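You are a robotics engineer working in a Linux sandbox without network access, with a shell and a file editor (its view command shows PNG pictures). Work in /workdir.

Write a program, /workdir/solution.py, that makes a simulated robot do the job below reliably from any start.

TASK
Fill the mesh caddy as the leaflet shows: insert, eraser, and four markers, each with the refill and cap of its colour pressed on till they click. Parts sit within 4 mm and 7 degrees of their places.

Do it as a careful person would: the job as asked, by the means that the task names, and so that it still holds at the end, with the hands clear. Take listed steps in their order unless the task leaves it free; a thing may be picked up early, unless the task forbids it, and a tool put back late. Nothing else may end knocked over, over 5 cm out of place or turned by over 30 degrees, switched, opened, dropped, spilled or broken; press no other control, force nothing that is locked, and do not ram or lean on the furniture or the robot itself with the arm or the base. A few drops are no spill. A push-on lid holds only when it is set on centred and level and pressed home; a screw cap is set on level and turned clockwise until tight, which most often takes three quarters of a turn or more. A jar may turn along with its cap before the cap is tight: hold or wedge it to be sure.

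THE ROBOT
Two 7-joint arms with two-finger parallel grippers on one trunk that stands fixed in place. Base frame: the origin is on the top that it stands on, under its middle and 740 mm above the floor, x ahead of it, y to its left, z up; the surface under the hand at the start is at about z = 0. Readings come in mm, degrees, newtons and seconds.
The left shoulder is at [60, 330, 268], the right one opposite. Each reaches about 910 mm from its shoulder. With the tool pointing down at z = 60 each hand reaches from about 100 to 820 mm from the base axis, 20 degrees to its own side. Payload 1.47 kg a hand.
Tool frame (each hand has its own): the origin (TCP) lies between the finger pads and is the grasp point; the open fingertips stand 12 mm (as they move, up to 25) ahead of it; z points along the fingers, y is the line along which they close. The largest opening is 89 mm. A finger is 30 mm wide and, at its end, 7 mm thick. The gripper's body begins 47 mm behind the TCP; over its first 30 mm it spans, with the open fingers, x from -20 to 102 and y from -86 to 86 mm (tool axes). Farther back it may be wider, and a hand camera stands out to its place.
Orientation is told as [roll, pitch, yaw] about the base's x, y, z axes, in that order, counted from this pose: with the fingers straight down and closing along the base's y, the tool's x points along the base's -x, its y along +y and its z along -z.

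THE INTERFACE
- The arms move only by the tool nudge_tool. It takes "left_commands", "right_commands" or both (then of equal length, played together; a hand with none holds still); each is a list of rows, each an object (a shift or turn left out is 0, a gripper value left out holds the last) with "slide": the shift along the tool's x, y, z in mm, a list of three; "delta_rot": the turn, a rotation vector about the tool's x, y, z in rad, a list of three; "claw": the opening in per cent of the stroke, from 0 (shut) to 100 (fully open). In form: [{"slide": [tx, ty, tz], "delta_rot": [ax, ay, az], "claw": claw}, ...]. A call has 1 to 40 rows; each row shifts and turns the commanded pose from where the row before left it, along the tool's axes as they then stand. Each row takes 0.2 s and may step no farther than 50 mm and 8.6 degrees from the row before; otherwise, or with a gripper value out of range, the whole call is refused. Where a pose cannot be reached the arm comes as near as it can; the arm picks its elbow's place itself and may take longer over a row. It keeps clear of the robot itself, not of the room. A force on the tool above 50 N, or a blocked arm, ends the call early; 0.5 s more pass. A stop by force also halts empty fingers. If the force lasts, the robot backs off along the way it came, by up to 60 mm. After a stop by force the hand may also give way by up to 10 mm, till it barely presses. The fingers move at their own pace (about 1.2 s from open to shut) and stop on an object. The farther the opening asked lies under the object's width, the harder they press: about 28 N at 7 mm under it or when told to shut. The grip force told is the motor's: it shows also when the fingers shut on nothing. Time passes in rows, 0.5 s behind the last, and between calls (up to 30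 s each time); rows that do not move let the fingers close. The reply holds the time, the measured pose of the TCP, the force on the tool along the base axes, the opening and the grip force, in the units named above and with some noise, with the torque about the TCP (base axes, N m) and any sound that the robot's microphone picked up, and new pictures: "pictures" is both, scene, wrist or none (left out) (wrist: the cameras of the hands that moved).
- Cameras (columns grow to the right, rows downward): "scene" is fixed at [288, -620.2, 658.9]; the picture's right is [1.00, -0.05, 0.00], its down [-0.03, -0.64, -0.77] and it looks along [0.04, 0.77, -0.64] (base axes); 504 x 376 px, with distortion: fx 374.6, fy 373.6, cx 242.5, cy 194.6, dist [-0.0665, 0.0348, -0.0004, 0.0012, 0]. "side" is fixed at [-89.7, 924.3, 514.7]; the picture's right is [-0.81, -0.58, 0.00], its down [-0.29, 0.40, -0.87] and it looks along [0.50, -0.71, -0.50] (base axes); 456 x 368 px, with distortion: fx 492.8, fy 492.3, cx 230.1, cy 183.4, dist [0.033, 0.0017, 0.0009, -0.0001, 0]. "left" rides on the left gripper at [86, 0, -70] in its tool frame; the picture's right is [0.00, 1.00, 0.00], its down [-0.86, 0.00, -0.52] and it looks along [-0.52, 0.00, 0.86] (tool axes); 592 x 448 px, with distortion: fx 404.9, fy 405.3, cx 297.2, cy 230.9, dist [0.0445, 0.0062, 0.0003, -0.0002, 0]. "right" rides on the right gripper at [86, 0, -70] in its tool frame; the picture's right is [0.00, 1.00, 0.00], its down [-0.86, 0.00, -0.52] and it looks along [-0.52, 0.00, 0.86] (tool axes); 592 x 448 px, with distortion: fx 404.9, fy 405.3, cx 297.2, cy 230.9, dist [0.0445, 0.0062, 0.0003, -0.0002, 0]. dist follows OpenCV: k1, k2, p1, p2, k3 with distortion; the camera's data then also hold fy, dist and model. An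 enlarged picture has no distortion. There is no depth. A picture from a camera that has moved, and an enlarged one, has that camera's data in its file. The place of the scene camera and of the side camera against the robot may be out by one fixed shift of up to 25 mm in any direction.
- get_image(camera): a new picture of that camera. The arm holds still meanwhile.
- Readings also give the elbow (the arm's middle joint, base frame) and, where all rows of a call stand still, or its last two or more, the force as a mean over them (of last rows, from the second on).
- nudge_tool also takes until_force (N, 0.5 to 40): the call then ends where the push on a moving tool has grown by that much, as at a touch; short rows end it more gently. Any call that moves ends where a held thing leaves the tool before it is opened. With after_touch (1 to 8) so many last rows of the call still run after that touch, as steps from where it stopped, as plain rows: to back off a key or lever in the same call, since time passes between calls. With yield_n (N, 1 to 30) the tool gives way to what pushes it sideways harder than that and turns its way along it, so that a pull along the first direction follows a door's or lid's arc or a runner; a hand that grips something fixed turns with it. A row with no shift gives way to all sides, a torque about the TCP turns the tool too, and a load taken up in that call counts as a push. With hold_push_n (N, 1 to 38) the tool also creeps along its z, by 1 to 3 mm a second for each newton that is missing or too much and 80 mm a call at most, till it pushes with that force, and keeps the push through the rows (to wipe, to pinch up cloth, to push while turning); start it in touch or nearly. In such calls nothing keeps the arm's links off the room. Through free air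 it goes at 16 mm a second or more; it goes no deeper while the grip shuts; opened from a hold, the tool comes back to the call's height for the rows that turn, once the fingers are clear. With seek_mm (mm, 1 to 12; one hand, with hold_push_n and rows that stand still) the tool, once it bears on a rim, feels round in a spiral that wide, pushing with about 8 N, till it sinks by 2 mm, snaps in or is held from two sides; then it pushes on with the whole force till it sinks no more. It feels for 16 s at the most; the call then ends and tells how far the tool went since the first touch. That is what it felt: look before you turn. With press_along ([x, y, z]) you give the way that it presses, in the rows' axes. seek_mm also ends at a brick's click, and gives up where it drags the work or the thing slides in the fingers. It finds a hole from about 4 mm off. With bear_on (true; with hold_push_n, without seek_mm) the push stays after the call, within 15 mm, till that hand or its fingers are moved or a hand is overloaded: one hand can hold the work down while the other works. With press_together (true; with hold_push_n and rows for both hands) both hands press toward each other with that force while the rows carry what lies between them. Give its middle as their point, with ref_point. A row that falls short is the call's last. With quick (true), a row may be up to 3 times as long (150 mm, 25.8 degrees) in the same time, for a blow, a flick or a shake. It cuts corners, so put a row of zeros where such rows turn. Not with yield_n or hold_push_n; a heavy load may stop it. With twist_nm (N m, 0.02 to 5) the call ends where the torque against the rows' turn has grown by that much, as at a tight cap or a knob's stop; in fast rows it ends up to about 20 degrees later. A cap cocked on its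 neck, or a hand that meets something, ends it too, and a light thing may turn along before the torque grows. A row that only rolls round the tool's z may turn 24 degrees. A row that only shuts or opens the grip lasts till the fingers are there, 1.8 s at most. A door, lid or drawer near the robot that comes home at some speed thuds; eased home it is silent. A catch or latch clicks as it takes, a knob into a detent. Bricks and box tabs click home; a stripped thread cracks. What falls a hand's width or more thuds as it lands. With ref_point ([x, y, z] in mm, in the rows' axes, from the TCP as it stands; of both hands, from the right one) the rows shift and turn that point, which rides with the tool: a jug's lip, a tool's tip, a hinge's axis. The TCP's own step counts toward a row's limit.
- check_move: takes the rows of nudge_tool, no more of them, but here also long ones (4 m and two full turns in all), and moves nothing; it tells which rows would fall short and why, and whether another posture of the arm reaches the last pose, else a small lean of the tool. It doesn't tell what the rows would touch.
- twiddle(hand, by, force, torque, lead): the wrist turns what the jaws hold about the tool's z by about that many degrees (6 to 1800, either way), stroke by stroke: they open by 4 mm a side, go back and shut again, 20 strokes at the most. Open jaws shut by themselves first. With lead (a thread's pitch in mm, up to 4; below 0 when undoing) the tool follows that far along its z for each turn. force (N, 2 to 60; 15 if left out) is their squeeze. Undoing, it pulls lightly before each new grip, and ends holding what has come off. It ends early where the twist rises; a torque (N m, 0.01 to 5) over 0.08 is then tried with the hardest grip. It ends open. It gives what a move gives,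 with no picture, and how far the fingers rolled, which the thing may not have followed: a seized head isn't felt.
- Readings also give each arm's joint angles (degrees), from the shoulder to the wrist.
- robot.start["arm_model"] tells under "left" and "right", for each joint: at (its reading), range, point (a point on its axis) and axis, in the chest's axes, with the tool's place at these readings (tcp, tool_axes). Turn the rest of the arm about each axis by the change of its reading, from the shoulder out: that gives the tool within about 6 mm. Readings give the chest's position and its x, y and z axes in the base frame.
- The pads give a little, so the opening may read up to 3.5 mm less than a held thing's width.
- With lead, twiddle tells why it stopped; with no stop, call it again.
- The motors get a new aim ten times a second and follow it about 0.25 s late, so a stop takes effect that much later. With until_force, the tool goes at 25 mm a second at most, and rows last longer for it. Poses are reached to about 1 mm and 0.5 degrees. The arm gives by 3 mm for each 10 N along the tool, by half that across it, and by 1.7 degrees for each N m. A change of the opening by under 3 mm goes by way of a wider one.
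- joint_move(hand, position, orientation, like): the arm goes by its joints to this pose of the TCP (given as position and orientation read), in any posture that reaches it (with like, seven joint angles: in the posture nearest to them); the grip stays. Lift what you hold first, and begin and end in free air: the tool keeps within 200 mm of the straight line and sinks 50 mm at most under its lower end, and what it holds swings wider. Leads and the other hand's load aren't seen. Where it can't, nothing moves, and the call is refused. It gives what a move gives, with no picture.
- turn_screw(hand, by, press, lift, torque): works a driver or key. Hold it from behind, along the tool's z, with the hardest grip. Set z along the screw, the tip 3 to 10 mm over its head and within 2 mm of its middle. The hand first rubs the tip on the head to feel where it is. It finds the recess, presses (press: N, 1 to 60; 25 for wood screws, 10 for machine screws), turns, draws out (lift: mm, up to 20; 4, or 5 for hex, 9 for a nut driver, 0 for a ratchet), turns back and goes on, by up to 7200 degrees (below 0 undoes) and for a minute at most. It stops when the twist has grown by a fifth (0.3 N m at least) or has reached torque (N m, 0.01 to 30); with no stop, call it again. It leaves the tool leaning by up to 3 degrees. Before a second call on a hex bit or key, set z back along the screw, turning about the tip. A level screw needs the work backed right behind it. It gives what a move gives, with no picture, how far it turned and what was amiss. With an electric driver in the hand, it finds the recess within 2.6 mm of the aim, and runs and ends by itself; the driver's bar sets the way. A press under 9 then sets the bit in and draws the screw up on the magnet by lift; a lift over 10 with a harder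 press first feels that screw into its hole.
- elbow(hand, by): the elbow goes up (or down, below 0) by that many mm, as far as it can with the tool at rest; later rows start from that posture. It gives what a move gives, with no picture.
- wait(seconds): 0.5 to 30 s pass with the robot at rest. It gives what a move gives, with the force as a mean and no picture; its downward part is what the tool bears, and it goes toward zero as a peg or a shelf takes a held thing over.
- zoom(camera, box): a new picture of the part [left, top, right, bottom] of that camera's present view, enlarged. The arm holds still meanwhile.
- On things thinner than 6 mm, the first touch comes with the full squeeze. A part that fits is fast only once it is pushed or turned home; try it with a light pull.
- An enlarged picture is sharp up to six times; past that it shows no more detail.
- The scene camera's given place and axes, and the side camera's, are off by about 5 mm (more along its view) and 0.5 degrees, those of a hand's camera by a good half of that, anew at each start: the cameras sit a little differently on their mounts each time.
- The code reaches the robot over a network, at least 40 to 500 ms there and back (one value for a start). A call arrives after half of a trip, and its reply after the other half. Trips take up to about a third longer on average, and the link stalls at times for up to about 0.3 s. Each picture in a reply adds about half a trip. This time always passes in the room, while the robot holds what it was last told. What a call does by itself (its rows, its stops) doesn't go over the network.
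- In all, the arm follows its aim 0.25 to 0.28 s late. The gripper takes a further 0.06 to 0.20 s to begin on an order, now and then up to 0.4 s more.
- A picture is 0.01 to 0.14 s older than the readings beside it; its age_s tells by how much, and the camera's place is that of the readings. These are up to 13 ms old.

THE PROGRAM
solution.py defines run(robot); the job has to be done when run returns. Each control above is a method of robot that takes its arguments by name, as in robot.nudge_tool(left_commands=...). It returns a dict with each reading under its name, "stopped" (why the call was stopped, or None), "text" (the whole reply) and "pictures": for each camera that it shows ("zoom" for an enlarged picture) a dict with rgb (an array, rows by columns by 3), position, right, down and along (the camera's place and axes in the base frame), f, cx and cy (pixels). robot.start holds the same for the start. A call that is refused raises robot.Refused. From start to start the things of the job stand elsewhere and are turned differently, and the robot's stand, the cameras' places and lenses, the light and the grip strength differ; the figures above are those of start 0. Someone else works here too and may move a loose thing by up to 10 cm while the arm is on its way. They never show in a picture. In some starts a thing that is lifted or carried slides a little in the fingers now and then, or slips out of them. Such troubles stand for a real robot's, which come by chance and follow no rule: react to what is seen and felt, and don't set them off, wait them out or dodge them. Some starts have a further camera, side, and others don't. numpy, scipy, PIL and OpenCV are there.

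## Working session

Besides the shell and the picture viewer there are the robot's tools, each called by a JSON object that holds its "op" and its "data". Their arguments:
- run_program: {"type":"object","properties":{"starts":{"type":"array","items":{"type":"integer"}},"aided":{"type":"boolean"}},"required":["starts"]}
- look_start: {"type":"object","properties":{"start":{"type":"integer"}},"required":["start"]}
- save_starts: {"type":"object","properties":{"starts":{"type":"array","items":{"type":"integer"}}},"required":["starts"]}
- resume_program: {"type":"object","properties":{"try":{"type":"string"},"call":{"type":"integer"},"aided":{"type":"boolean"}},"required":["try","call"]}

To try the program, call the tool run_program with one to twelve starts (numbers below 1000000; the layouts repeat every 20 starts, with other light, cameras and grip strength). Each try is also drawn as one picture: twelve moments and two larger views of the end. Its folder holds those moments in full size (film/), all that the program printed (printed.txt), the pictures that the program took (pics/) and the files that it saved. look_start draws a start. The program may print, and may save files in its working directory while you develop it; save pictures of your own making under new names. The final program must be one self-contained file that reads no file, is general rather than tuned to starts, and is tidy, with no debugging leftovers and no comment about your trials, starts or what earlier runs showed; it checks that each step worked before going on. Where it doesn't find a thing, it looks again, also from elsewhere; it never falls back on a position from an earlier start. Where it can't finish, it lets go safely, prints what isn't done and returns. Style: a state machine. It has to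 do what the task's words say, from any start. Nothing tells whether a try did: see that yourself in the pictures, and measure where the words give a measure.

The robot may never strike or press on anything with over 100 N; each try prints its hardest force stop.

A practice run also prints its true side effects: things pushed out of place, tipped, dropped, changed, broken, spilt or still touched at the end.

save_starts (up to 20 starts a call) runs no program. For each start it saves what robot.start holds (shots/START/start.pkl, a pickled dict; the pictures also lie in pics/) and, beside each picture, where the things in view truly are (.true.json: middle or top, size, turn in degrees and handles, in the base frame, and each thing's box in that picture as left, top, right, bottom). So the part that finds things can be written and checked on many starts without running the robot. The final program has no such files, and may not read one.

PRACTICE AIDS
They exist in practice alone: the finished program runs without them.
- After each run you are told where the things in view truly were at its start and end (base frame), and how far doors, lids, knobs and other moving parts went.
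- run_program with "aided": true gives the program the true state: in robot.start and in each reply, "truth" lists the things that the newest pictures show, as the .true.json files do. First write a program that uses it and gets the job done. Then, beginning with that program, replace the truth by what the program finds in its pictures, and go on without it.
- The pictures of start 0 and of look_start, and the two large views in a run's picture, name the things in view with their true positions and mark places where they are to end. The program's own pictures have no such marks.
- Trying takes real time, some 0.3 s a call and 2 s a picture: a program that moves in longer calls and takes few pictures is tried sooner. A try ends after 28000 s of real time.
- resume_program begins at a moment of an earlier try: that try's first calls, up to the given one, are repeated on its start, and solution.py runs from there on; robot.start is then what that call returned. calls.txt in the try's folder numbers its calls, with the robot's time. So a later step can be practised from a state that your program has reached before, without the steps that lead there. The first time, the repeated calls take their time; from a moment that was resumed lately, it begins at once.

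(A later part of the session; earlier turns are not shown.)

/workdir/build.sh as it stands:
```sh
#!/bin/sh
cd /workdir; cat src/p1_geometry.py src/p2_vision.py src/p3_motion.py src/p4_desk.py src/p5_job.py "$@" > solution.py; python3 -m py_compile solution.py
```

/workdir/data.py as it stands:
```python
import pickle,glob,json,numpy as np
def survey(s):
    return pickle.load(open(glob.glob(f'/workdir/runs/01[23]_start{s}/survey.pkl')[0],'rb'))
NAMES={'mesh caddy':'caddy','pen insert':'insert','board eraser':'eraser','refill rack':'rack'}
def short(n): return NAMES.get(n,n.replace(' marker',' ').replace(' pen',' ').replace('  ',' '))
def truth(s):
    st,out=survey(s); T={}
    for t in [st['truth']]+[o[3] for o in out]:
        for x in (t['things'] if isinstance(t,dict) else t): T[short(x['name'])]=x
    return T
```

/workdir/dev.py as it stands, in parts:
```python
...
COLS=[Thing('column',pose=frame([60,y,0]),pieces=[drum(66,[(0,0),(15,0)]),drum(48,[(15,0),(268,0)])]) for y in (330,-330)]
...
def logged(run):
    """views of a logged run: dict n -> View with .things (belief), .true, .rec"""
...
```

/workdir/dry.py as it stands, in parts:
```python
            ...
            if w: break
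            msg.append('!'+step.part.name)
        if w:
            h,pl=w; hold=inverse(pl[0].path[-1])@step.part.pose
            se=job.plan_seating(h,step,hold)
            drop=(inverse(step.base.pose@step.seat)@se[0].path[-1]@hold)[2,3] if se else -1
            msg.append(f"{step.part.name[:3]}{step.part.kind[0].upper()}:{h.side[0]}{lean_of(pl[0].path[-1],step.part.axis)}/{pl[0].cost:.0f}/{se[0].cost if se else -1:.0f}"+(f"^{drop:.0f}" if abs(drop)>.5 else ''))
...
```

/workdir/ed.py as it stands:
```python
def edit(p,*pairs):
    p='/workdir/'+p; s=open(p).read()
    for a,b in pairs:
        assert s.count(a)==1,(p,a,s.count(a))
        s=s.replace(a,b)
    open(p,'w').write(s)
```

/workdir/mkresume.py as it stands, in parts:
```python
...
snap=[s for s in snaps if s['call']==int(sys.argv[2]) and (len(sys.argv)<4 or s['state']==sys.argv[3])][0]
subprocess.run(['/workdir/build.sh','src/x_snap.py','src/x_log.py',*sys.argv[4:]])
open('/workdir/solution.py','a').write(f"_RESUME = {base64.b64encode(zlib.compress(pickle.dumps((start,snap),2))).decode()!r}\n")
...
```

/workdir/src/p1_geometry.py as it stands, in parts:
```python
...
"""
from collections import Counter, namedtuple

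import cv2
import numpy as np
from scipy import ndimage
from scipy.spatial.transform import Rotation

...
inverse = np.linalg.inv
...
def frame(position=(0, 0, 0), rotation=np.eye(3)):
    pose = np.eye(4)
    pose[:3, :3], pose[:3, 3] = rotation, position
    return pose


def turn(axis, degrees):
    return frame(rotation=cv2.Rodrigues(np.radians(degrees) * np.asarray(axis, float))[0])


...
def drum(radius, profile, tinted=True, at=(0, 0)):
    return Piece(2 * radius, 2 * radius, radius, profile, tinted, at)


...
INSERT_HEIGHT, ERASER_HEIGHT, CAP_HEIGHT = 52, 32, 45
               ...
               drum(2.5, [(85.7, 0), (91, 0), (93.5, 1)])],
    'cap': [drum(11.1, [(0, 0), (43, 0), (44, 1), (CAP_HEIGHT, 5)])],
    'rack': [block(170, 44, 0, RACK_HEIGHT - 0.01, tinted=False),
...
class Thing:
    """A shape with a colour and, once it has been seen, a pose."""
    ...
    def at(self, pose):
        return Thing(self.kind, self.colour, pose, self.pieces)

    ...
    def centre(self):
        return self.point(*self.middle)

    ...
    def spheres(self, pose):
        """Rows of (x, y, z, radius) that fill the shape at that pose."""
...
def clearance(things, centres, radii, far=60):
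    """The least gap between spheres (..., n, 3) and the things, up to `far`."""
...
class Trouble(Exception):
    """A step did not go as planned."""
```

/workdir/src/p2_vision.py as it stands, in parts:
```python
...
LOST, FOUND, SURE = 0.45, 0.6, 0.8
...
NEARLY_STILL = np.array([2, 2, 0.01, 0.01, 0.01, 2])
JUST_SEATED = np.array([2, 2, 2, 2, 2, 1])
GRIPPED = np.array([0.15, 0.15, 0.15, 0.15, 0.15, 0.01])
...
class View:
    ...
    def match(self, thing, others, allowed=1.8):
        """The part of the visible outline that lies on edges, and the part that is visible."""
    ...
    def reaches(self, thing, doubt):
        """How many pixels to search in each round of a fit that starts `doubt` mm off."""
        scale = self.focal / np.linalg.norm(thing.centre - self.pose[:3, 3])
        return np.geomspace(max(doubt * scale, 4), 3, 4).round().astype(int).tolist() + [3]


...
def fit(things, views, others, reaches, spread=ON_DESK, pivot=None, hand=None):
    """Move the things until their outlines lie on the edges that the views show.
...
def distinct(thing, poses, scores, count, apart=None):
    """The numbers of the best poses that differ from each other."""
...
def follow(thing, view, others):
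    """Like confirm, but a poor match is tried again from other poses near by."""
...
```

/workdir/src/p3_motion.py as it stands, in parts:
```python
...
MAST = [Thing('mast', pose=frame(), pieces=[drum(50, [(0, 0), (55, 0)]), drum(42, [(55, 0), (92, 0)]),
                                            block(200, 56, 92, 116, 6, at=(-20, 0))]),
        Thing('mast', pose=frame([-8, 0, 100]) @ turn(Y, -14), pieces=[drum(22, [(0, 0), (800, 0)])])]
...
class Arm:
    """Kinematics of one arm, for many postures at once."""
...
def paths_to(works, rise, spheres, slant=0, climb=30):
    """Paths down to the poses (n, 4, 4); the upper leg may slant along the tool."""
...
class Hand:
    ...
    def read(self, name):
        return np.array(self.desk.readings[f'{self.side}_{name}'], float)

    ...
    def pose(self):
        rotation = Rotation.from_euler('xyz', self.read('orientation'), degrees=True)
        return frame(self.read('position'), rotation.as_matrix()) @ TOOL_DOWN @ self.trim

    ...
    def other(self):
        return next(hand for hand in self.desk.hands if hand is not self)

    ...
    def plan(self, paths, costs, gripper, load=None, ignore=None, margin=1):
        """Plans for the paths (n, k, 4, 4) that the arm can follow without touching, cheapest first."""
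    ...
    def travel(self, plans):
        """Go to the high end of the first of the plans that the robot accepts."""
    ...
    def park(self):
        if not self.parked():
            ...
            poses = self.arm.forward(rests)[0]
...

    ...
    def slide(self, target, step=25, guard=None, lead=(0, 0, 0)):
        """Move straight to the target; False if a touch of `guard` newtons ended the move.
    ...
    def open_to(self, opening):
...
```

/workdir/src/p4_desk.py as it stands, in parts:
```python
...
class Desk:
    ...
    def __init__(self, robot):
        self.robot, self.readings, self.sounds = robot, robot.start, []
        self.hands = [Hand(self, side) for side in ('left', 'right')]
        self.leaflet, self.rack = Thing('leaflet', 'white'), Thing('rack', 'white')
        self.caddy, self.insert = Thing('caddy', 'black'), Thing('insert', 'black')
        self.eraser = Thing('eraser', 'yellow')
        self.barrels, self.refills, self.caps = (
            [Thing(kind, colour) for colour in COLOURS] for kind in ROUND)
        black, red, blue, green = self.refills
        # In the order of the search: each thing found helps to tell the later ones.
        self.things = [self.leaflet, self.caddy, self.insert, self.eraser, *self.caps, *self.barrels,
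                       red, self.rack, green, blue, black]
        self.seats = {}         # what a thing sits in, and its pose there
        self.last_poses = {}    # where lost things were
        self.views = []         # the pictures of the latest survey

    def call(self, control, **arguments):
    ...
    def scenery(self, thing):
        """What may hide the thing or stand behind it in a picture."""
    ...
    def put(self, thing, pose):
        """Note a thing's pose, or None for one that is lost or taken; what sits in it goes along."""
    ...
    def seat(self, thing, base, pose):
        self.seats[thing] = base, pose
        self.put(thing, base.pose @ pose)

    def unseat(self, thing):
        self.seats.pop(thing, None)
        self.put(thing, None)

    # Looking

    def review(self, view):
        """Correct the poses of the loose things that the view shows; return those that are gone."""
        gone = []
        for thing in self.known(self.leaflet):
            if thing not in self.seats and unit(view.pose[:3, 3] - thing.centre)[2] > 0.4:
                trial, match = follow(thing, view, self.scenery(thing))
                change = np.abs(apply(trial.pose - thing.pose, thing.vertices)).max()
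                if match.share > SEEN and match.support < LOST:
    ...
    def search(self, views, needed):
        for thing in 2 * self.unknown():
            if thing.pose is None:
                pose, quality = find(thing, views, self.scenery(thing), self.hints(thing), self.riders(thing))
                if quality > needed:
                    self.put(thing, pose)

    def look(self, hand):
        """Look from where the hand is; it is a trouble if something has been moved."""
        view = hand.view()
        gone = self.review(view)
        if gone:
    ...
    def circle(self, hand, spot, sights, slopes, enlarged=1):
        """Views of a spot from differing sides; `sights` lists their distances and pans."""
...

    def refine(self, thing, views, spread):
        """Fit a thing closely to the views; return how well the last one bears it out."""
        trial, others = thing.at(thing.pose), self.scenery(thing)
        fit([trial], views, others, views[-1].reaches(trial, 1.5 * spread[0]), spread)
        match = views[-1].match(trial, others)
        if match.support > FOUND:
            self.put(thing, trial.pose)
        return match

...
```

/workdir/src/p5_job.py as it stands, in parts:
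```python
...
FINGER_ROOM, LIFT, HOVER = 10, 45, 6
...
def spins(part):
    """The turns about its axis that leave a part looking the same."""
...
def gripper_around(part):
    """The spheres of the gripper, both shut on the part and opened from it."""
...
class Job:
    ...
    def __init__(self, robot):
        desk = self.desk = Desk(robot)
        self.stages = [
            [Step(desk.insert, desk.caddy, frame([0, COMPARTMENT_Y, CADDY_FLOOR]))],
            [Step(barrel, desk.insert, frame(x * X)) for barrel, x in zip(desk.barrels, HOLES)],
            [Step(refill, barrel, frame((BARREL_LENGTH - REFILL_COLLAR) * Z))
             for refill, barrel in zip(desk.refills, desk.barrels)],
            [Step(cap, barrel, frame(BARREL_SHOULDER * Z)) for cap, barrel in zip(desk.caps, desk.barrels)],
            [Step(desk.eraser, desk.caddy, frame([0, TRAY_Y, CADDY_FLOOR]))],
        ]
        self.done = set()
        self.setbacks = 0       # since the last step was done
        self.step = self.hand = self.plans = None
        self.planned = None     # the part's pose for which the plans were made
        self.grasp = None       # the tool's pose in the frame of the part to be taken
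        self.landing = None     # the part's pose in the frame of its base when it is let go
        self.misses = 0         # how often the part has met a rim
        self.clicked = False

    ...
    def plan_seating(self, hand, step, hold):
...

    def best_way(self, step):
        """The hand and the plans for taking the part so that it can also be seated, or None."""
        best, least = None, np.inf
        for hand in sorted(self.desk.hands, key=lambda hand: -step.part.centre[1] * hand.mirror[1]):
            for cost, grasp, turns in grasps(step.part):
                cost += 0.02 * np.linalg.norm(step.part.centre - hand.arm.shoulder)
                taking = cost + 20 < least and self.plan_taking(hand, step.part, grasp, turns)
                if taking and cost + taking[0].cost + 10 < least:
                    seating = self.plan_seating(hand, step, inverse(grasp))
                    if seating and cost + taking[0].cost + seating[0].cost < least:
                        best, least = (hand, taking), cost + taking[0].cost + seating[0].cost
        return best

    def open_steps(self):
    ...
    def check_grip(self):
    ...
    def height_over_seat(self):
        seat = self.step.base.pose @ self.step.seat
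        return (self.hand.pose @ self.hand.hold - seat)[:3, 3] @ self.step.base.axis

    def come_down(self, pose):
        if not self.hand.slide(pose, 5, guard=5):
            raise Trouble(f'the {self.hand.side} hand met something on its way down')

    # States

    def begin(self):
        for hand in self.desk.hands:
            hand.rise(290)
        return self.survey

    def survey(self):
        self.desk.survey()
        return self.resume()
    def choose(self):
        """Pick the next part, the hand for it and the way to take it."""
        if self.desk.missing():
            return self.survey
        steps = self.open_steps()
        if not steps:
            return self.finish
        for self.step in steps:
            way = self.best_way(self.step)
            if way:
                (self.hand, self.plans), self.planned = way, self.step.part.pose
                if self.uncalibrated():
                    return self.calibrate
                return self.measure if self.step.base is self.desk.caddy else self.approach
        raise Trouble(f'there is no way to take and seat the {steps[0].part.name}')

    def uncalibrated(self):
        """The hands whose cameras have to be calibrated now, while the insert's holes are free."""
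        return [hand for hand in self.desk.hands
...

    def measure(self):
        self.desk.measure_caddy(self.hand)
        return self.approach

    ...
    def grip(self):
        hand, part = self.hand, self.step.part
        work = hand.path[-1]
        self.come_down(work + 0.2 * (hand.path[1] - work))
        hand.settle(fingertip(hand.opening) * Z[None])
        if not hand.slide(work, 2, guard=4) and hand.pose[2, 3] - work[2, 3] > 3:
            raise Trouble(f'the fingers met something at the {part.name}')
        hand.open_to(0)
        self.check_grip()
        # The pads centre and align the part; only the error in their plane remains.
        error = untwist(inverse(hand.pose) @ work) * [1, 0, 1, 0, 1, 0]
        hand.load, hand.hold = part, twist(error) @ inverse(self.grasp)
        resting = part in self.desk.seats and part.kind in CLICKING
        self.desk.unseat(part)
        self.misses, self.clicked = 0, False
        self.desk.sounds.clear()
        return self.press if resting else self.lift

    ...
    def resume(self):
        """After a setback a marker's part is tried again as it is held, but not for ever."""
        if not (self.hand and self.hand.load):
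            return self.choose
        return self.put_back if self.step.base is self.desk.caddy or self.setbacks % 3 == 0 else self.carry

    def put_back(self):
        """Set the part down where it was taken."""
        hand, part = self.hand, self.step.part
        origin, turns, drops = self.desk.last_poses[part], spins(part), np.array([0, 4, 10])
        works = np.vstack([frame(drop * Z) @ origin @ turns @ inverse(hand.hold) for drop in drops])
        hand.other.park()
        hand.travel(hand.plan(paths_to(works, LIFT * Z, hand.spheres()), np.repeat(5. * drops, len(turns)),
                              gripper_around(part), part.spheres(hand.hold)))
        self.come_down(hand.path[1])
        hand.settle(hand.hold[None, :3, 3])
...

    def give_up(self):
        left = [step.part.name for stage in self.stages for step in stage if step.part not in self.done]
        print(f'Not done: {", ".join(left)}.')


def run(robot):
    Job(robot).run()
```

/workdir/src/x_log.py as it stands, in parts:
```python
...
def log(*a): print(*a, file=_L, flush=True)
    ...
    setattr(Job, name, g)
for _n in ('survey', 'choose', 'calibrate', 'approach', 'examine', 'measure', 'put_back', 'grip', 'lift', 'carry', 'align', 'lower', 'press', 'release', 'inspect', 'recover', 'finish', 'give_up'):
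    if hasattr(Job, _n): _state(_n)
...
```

View /workdir/v/a.png

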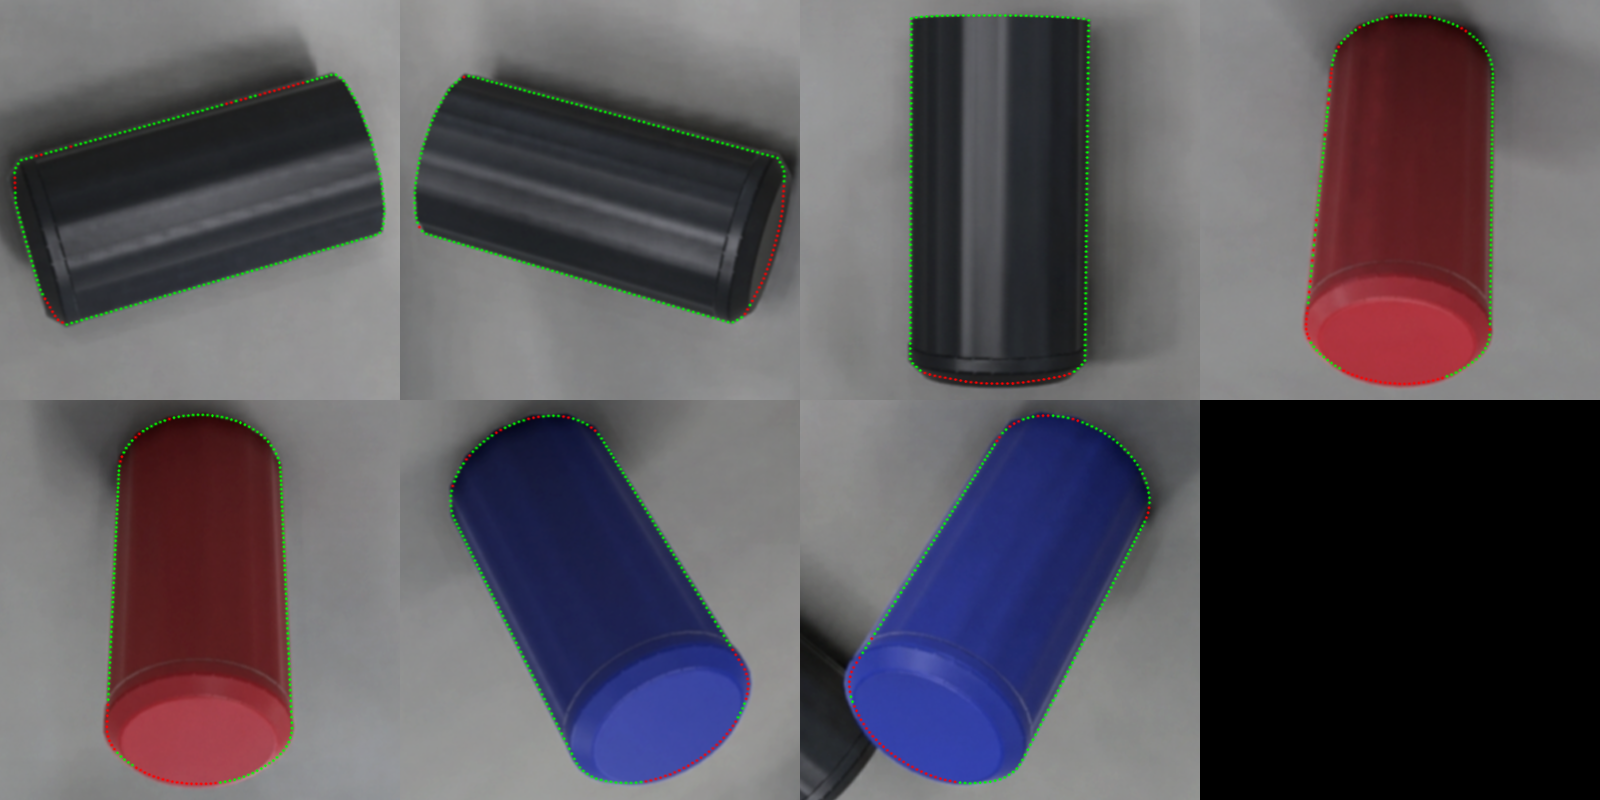

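```bash
cd /workdir && cat > /tmp/c3.py <<'E'
exec(open('/workdir/dev.py').read())
V=logged('019_start2')
def score(profile,r,show=False):
    out=[];ims=[]
    for n in sorted(V)[-7:]:
        v=V[n]; name='black cap' if n<=15 else 'red cap' if n<=17 else 'blue cap'
        t0=v.things[name]; t=Thing('cap',t0.colour,t0.pose,[drum(r,profile)]); others=[x for k,x in v.things.items() if k!=name]+MAST+COLS
        res=[]
        for p in (t.pose,t.pose@frame([0,0,profile[-1][0]])@turn(X,180))[:1+show]:
            tr=t.at(p); fit([tr],[v],others,v.reaches(tr,4),np.array([4,4,1,.01,.01,4])); res.append(v.match(tr,others,1.2).support)
        out.append(res)
    return np.array(out)
best=[]
for r in (11.1,11.2,11.3):
  for H in (45,45.3):
    for h in (1,1.5,2):
      for i in (1.5,2,2.5):
        s=score([(0,0),(H-h,0),(H,i)],r); best.append((s.mean().round(3),s[:3].mean().round(3),r,H,h,i))
best.sort(reverse=True); print(*best[:8],sep='\n')
_,_,r,H,h,i=best[0]; print(score([(0,0),(H-h,0),(H,i)],r,True).round(2))
E
OMP_NUM_THREADS=1 python3 /tmp/c3.py
```

```text
(np.float64(0.881), np.float64(0.914), 11.2, 45.3, 2, 2)
(np.float64(0.881), np.float64(0.897), 11.2, 45.3, 2, 2.5)
(np.float64(0.88), np.float64(0.859), 11.2, 45, 2, 2)
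(np.float64(0.878), np.float64(0.898), 11.1, 45, 2, 2.5)
(np.float64(0.875), np.float64(0.914), 11.1, 45, 2, 2)
(np.float64(0.85), np.float64(0.862), 11.2, 45, 1.5, 1.5)
(np.float64(0.849), np.float64(0.89), 11.1, 45.3, 2, 2.5)
(np.float64(0.849), np.float64(0.784), 11.3, 45.3, 2, 2)
[[0.83 0.65]
 [0.93 0.54]
 [0.98 0.86]
 [0.83 0.83]
 [0.87 0.81]
 [0.92 0.84]
 [0.81 0.82]]
```

```bash
cd /workdir && python3 - <<'E'
from ed import edit
edit('src/p1_geometry.py',("drum(11.1, [(0, 0), (43, 0), (44, 1), (CAP_HEIGHT, 5)])","drum(11.15, [(0, 0), (43, 0), (CAP_HEIGHT, 2)])"))
edit('src/p4_desk.py',
("        self.views = []         # the pictures of the latest survey\n","        self.doubtful = set()   # lying caps whose open end is not known yet\n        self.views = []         # the pictures of the latest survey\n"),
('''                    self.put(thing, pose)

    def look''','''                    self.put(thing, pose)
                    self.doubtful.discard(thing)
                    if thing.kind == 'cap' and not thing.upright:
                        self.doubtful.add(thing)

    def look'''),
('''    def refine(self, thing, views, spread):''','''    def examine(self, hand, cap):
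        """Tell the closed end of a lying cap from the open one by its bevel."""
        views = self.circle(hand, cap.centre, 3 * [(200, 0)], (0.25, 0.5), enlarged=3)
        others, ways = self.scenery(cap), [cap.pose, cap.pose @ frame(CAP_HEIGHT * Z) @ turn(X, 180)]
        trials = [[cap.at(pose) for _ in views] for pose in ways]
        for copies in trials:
            for trial, view in zip(copies, views):
                fit([trial], [view], others, view.reaches(trial, 5), LYING_STILL)
        supports = [np.mean([view.match(trial, others, 1.2).support for trial, view in zip(copies, views)])
                    for copies in trials]
        if max(supports) < LOST:
            self.put(cap, None)
            raise Trouble(f'the {cap.name} is not where it was')
        self.put(cap, ways[np.argmax(supports)])
        self.doubtful.remove(cap)

    def refine(self, thing, views, spread):'''),
('''    # Looking
''','''    def free_poses(self, thing):
        """Poses in which the thing could rest as it does now, on the most open parts of the desk."""
        spots = np.mgrid[240:421:20, -460:461:20, :1].reshape(3, -1).T
        room = clearance(self.scenery(thing), spots[:, None] + 20 * Z, 0, 140)
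        poses = np.array([frame(spot) for spot in spots])
        best = distinct(thing, poses, room - 0.05 * np.abs(spots[:, 1]), 3, 100)
        here = frame(-thing.centre * [1, 1, 0]) @ thing.pose
        return [poses[i] @ turn(Z, yaw) @ here for i in best for yaw in (0, 45, -45, 90, -90, 135, -135, 180)]

    # Looking
'''))
edit('src/p2_vision.py',("JUST_SEATED =","LYING_STILL = np.array([4, 4, 1, 0.01, 0.01, 4])\nJUST_SEATED ="))
edit('src/p5_job.py',
("        self.landing = None ","        self.aside = None       # where the part is to be laid for a better grasp, if it has to be\n        self.landing = None "),
('''    def best_way(self, step):
        """The hand and the plans for taking the part so that it can also be seated, or None."""
''','''    def plan_putting(self, hand, part, hold, pose):
        turns, drops = spins(part), np.array([0, 4, 10])
        works = np.vstack([frame(drop * Z) @ pose @ turns @ inverse(hold) for drop in drops])
        gripper, load = gripper_around(part), part.spheres(hold)
        return hand.plan(paths_to(works, LIFT * Z, np.vstack([gripper, load])),
                         np.repeat(5. * drops, len(turns)), gripper, load, part)

    def best_way(self, step, aside=None):
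        """The hand and the plans for taking the part so that it can be seated or laid aside, or None."""
'''),
('''                    seating = self.plan_seating(hand, step, inverse(grasp))
                    if seating and cost + taking[0].cost + seating[0].cost < least:
                        best, least = (hand, taking), cost + taking[0].cost + seating[0].cost
        return best
''','''                    onward = (self.plan_seating(hand, step, inverse(grasp)) if aside is None
                              else self.plan_putting(hand, step.part, inverse(grasp), aside))
                    if onward and cost + taking[0].cost + onward[0].cost < least:
                        best, least = (hand, taking, aside), cost + taking[0].cost + onward[0].cost
        return best

    def way_round(self, step):
        """A way to lay the part aside where it can then be taken and seated, or None."""
        part, pose = step.part, step.part.pose
        for aside in self.desk.free_poses(part):
            part.pose = aside
            onward = self.best_way(step)
            part.pose = pose
            way = onward and self.best_way(step, aside)
            if way:
                return way
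        return None
'''),
('''        for self.step in steps:
            way = self.best_way(self.step)
            if way:
                (self.hand, self.plans), self.planned = way, self.step.part.pose
                if self.uncalibrated():
                    return self.calibrate
                return self.measure if self.step.base is self.desk.caddy else self.approach
''','''        for self.step in steps:
            if self.step.part in self.desk.doubtful:
                return self.examine
        for planner, self.step in product((self.best_way, self.way_round), steps):
            way = planner(self.step)
            if way:
                (self.hand, self.plans, self.aside), self.planned = way, self.step.part.pose
                if self.uncalibrated():
                    return self.calibrate
                return self.measure if self.step.base is self.desk.caddy else self.approach
'''),
('''    def measure(self):
''','''    def examine(self):
        cap = self.step.part
        self.hand = max(self.desk.hands, key=lambda hand: cap.centre[1] * hand.mirror[1])
        self.desk.examine(self.hand, cap)
        return self.choose

    def measure(self):
'''),
('''        self.check_grip()
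        return self.carry

    def carry''','''        self.check_grip()
        return self.carry if self.aside is None else self.put_down

    def carry'''),
('''        return self.put_back if self.step.base is self.desk.caddy or self.setbacks % 3 == 0 else self.carry

    def put_back(self):
        """Set the part down where it was taken."""
        hand, part = self.hand, self.step.part
        origin, turns, drops = self.desk.last_poses[part], spins(part), np.array([0, 4, 10])
        works = np.vstack([frame(drop * Z) @ origin @ turns @ inverse(hand.hold) for drop in drops])
        hand.other.park()
        hand.travel(hand.plan(paths_to(works, LIFT * Z, hand.spheres()), np.repeat(5. * drops, len(turns)),
                              gripper_around(part), part.spheres(hand.hold)))
''','''        again = self.aside is None and self.step.base is not self.desk.caddy and self.setbacks % 3
        return self.carry if again else self.put_down

    def put_down(self):
        """Lay the part aside, or else set it down where it was taken."""
        hand, part = self.hand, self.step.part
        origin = self.desk.last_poses[part] if self.aside is None else self.aside
        hand.other.park()
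        hand.travel(self.plan_putting(hand, part, hand.hold, origin))
'''),
('''    def give_up(self):
''','''    def give_up(self):
        """Let go of any part as gently as can be, and get the hands clear."""
        for action in (self.put_down, self.let_go):
            if self.hand and self.hand.load:
                with suppress(Trouble, self.desk.robot.Refused):
                    action()
        for hand in self.desk.hands:
            with suppress(Trouble, self.desk.robot.Refused):
                hand.park()
'''),
('''    # States
''','''    def let_go(self):
        """Lower the part until it touches something, and leave it there."""
        hand = self.hand
        high = hand.aim
        with suppress(Trouble):
            hand.slide(frame(-high[2, 3] * Z) @ high, 5, guard=3)
        hand.open_to(hand.opening + FINGER_ROOM)
        hand.load = None
        hand.slide(high)

    # States
'''))
edit('src/p1_geometry.py',("from collections import Counter, namedtuple\n","from collections import namedtuple\nfrom contextlib import suppress\nfrom itertools import product\n"),("from scipy import ndimage\n",""))
edit('src/x_log.py',("'put_back'","'put_down'"))
edit('dry.py',("h,pl=w;","h,pl,_=w;"),("            msg.append('!'+step.part.name)\n","            msg.append('!'+step.part.name)\n        if not w:\n            w=job.way_round(step); msg.append(f'ASIDE {w and (w[0].side,w[2][:3,3].round(),w[2][:3,2].round(1))}')\n            if w: step.part.pose=w[2]; continue\n"))
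E
grep -n "ndimage\|Counter" src/p*.py; ./build.sh src/x_snap.py src/x_log.py; export OMP_NUM_THREADS=1; (timeout 550 python3 dry.py 1 0 2 3 4 5 6 7 8 9 > /tmp/d1.txt 2>&1 &  timeout 550 python3 dry.py 10 11 12 13 14 15 16 17 18 19 > /tmp/d2.txt 2>&1; wait); cat /tmp/d1.txt /tmp/d2.txt
```

```text
1 37s insI:r-15/13/31^4 blaB:l-40/18/17 redB:l-40/19/20 !green barrel bluB:l-40/16/21 !green barrel ASIDE ('right', array([192., 162.,  10.]), array([ 1., -0.,  0.])) greB:l-40/17/21 greR:l0/15/18 bluR:r-15/19/21 redR:l0/12/20 blaR:r-15/16/21 greC:r0/13/21 bluC:l0/14/21 redC:l-15/15/21 blaC:l-15/15/20 eraE:l-30/16/35^11
0 28s insI:r-15/13/29^4 greB:l-40/25/17 bluB:r-60/14/25 redB:l-40/24/18 blaB:l-50/22/18 greR:r0/12/18 bluR:r0/12/20 redR:r0/10/20 blaR:r0/11/19 greC:r-15/13/20 bluC:r0/11/21 redC:r0/11/21 blaC:r0/10/20 eraE:l0/13/30^8
2 26s insI:r-15/13/29^4 blaB:l-40/17/18 redB:l-40/16/21 bluB:l-40/13/21 greB:l-40/17/21 greR:r0/15/18 bluR:r0/15/20 redR:r0/13/20 blaR:r0/14/19 greC:l0/12/18 bluC:l-15/13/20 redC:r0/12/22 blaC:r-30/29/24 eraE:l0/11/29^9
3 29s insI:r-15/13/29^4 blaB:l-50/19/18 redB:l-30/19/21 bluB:l-40/14/21 greB:r-40/13/18 greR:r0/15/18 bluR:r0/15/20 redR:r0/13/20 blaR:r0/14/20 greC:l0/11/18 bluC:l0/14/21 redC:l0/12/21 blaC:r-30/16/24 eraE:l0/11/30^8
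4 28s insI:r-15/11/29^4 blaB:l-40/19/18 redB:l-60/23/22 bluB:l-50/14/20 greB:l-40/22/21 greR:r0/15/18 bluR:r0/15/20 redR:r0/12/20 blaR:r0/13/20 greC:r-15/18/19 bluC:r0/14/22 redC:r-15/14/22 blaC:l0/10/20 eraE:l0/11/29^9
5 26s insI:r0/10/30^4 greB:l-30/22/17 bluB:l-40/21/21 redB:l-30/20/21 blaB:l-60/27/23 blaR:r0/14/18 redR:r0/12/20 bluR:r0/12/19 greR:r0/11/18 blaC:r-30/14/21 redC:r0/10/21 bluC:l0/11/22 greC:r0/10/19 eraE:l0/29/32^8
6 28s insI:r0/12/30^4 greB:l-40/25/18 bluB:r-50/12/18 redB:l-30/19/21 blaB:l-40/17/21 blaR:r0/15/17 redR:r0/13/19 bluR:r0/13/19 greR:r0/13/18 blaC:r-30/18/19 redC:r-30/12/24 bluC:r-15/14/22 greC:r0/12/19 eraE:l0/20/31^8
7 25s insI:r0/13/31^4 blaB:l-30/19/17 redB:l-30/17/20 bluB:l-50/15/19 greB:l-60/27/19 greR:r0/13/18 bluR:r0/13/20 redR:r0/11/20 blaR:r0/12/19 greC:r-15/14/18 bluC:r-30/16/25 redC:l0/10/21 blaC:r0/10/20 eraE:l0/24/29^9
8 26s insI:r-15/14/31^4 blaB:r-60/16/18 redB:l-40/19/19 bluB:l-40/12/19 greB:l-40/15/19 blaR:r0/15/18 redR:r0/14/21 bluR:r0/13/20 greR:r0/13/20 blaC:l0/10/20 redC:r0/15/22 bluC:l0/10/21 greC:r0/14/21 eraE:l0/12/31^8
9 26s insI:r-15/11/30^4 greB:r-40/13/16 bluB:l-40/18/19 redB:l-30/22/21 blaB:l-60/15/40 greR:r0/15/17 bluR:r0/14/19 redR:r0/14/20 blaR:r0/14/20 greC:r-15/16/19 bluC:l0/11/20 redC:l0/10/20 blaC:l0/11/20 eraE:l0/14/29^8
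10 29s insI:r0/11/30^4 blaB:r-40/14/16 redB:l-40/25/21 bluB:r-50/14/18 greB:l-40/23/21 greR:r0/14/17 bluR:r0/13/19 redR:r0/12/19 blaR:r0/13/18 greC:r-15/12/18 bluC:r0/10/20 redC:r0/15/20 blaC:r-30/13/22 eraE:l0/14/31^9
11 26s insI:r0/11/32^4 blaB:l-40/14/17 redB:l-30/16/18 bluB:l-60/15/22 greB:l-40/14/19 blaR:r0/16/19 redR:r0/15/21 bluR:r-15/13/20 greR:r0/14/20 blaC:r-30/12/19 redC:r-30/18/26 bluC:r0/11/22 greC:l0/10/19 eraE:r0/16/30^9
12 27s insI:r15/20/32^4 blaB:l-50/17/18 redB:l-40/27/19 bluB:l-60/17/20 greB:l-50/34/19 blaR:r-15/16/16 redR:r-15/14/19 bluR:r-15/14/19 greR:r-15/13/18 blaC:r0/11/19 redC:r0/11/21 bluC:r0/10/22 greC:r-30/14/23 eraE:l0/14/36^8
13 29s insI:r0/13/33^4 blaB:l-40/16/18 redB:r-60/13/19 bluB:r-50/13/18 greB:r-50/16/20 greR:r-30/19/17 blaR:r-30/16/18 bluR:r-15/18/20 redR:r-15/19/21 greC:r0/11/19 blaC:r0/13/19 bluC:r0/11/22 redC:l-30/38/27 eraE:l0/12/31^9
14 28s insI:r-15/11/29^4 blaB:l-60/20/20 redB:l-40/25/21 bluB:r-40/14/18 greB:l-40/21/21 greR:r0/14/17 bluR:r-15/14/19 redR:r0/11/19 blaR:r0/13/18 greC:r-30/14/19 bluC:r-15/15/22 redC:r0/10/20 blaC:r-30/12/22 eraE:l0/11/30^9
15 27s insI:r0/12/30^4 blaB:l-60/25/18 redB:l-40/20/20 bluB:l-40/15/20 greB:r-40/13/18 blaR:r-15/16/17 redR:r-15/14/18 bluR:r-15/14/18 greR:r-15/13/17 blaC:r0/26/18 redC:l0/14/22 bluC:r0/11/20 greC:r-30/14/19 eraE:l-15/14/32^9
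16 28s insI:r-30/11/30^4 greB:l-40/13/19 bluB:r-60/15/18 redB:l-40/15/19 blaB:l-40/13/19 blaR:r-15/17/18 redR:r-15/19/21 bluR:r-15/13/22 greR:r-15/15/25 blaC:r-30/15/19 redC:l0/11/22 bluC:r-30/16/26 greC:r-15/11/26 eraE:r-15/12/39^8
17 27s insI:r-30/14/29^4 greB:l-40/20/17 bluB:r-60/15/20 redB:l-40/18/21 blaB:l-60/19/21 blaR:r0/14/17 redR:r0/14/19 bluR:r0/12/19 greR:r0/12/18 blaC:r0/12/18 redC:l0/11/21 bluC:r0/11/21 greC:r0/12/19 eraE:r0/12/32^8
18 27s insI:r-15/11/29^4 greB:l-40/28/18 bluB:r-60/16/19 redB:l-40/25/19 blaB:l-40/18/19 blaR:r0/15/17 redR:r0/14/19 bluR:r0/13/19 greR:r0/13/18 blaC:r-30/13/20 redC:r0/11/21 bluC:r0/12/21 greC:r0/13/19 eraE:l0/17/34^8
19 27s insI:r0/16/31^4 greB:l-40/31/17 bluB:l-40/19/18 redB:l-40/19/19 blaB:l-60/20/21 greR:r0/15/18 bluR:r0/16/20 redR:r0/13/20 blaR:r0/14/19 greC:l0/10/18 bluC:r-15/14/22 redC:l-15/14/21 blaC:l0/12/19 eraE:l0/20/29^8
```

```bash
cd /workdir
cat > rep.py <<'E'
"""rep.py RUN: one short block per start"""
import sys,glob,re
for d in sorted(glob.glob(f'/workdir/runs/{sys.argv[1]}_start*'),key=lambda p:int(p.split('start')[-1])):
    try: L=open(d+'/log.txt').read().splitlines()
    except OSError: continue
    states=[l for l in L if l.startswith('#')]
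    print('==',d.split('/')[-1],states[-1][:40],'refused',sum('REFUSED' in l for l in L),'odd',sum('ODD' in l for l in L),'misses',sum(' lower ' in l and 'misses=0' not in l for l in L))
    last=''
    for l in L:
        if l.startswith('#'): last=' '.join(l.split()[:1]+l.split()[3:7])
        elif 'TROUBLE' in l or 'Error' in l or 'held thing left' in l or ('heard=' in l and 'heard=None' not in l and 'heard=snap' not in l): print('  ',last,'|',l.strip()[:130])
E
./build.sh src/x_snap.py src/x_log.py
```

```text
(no output)
```

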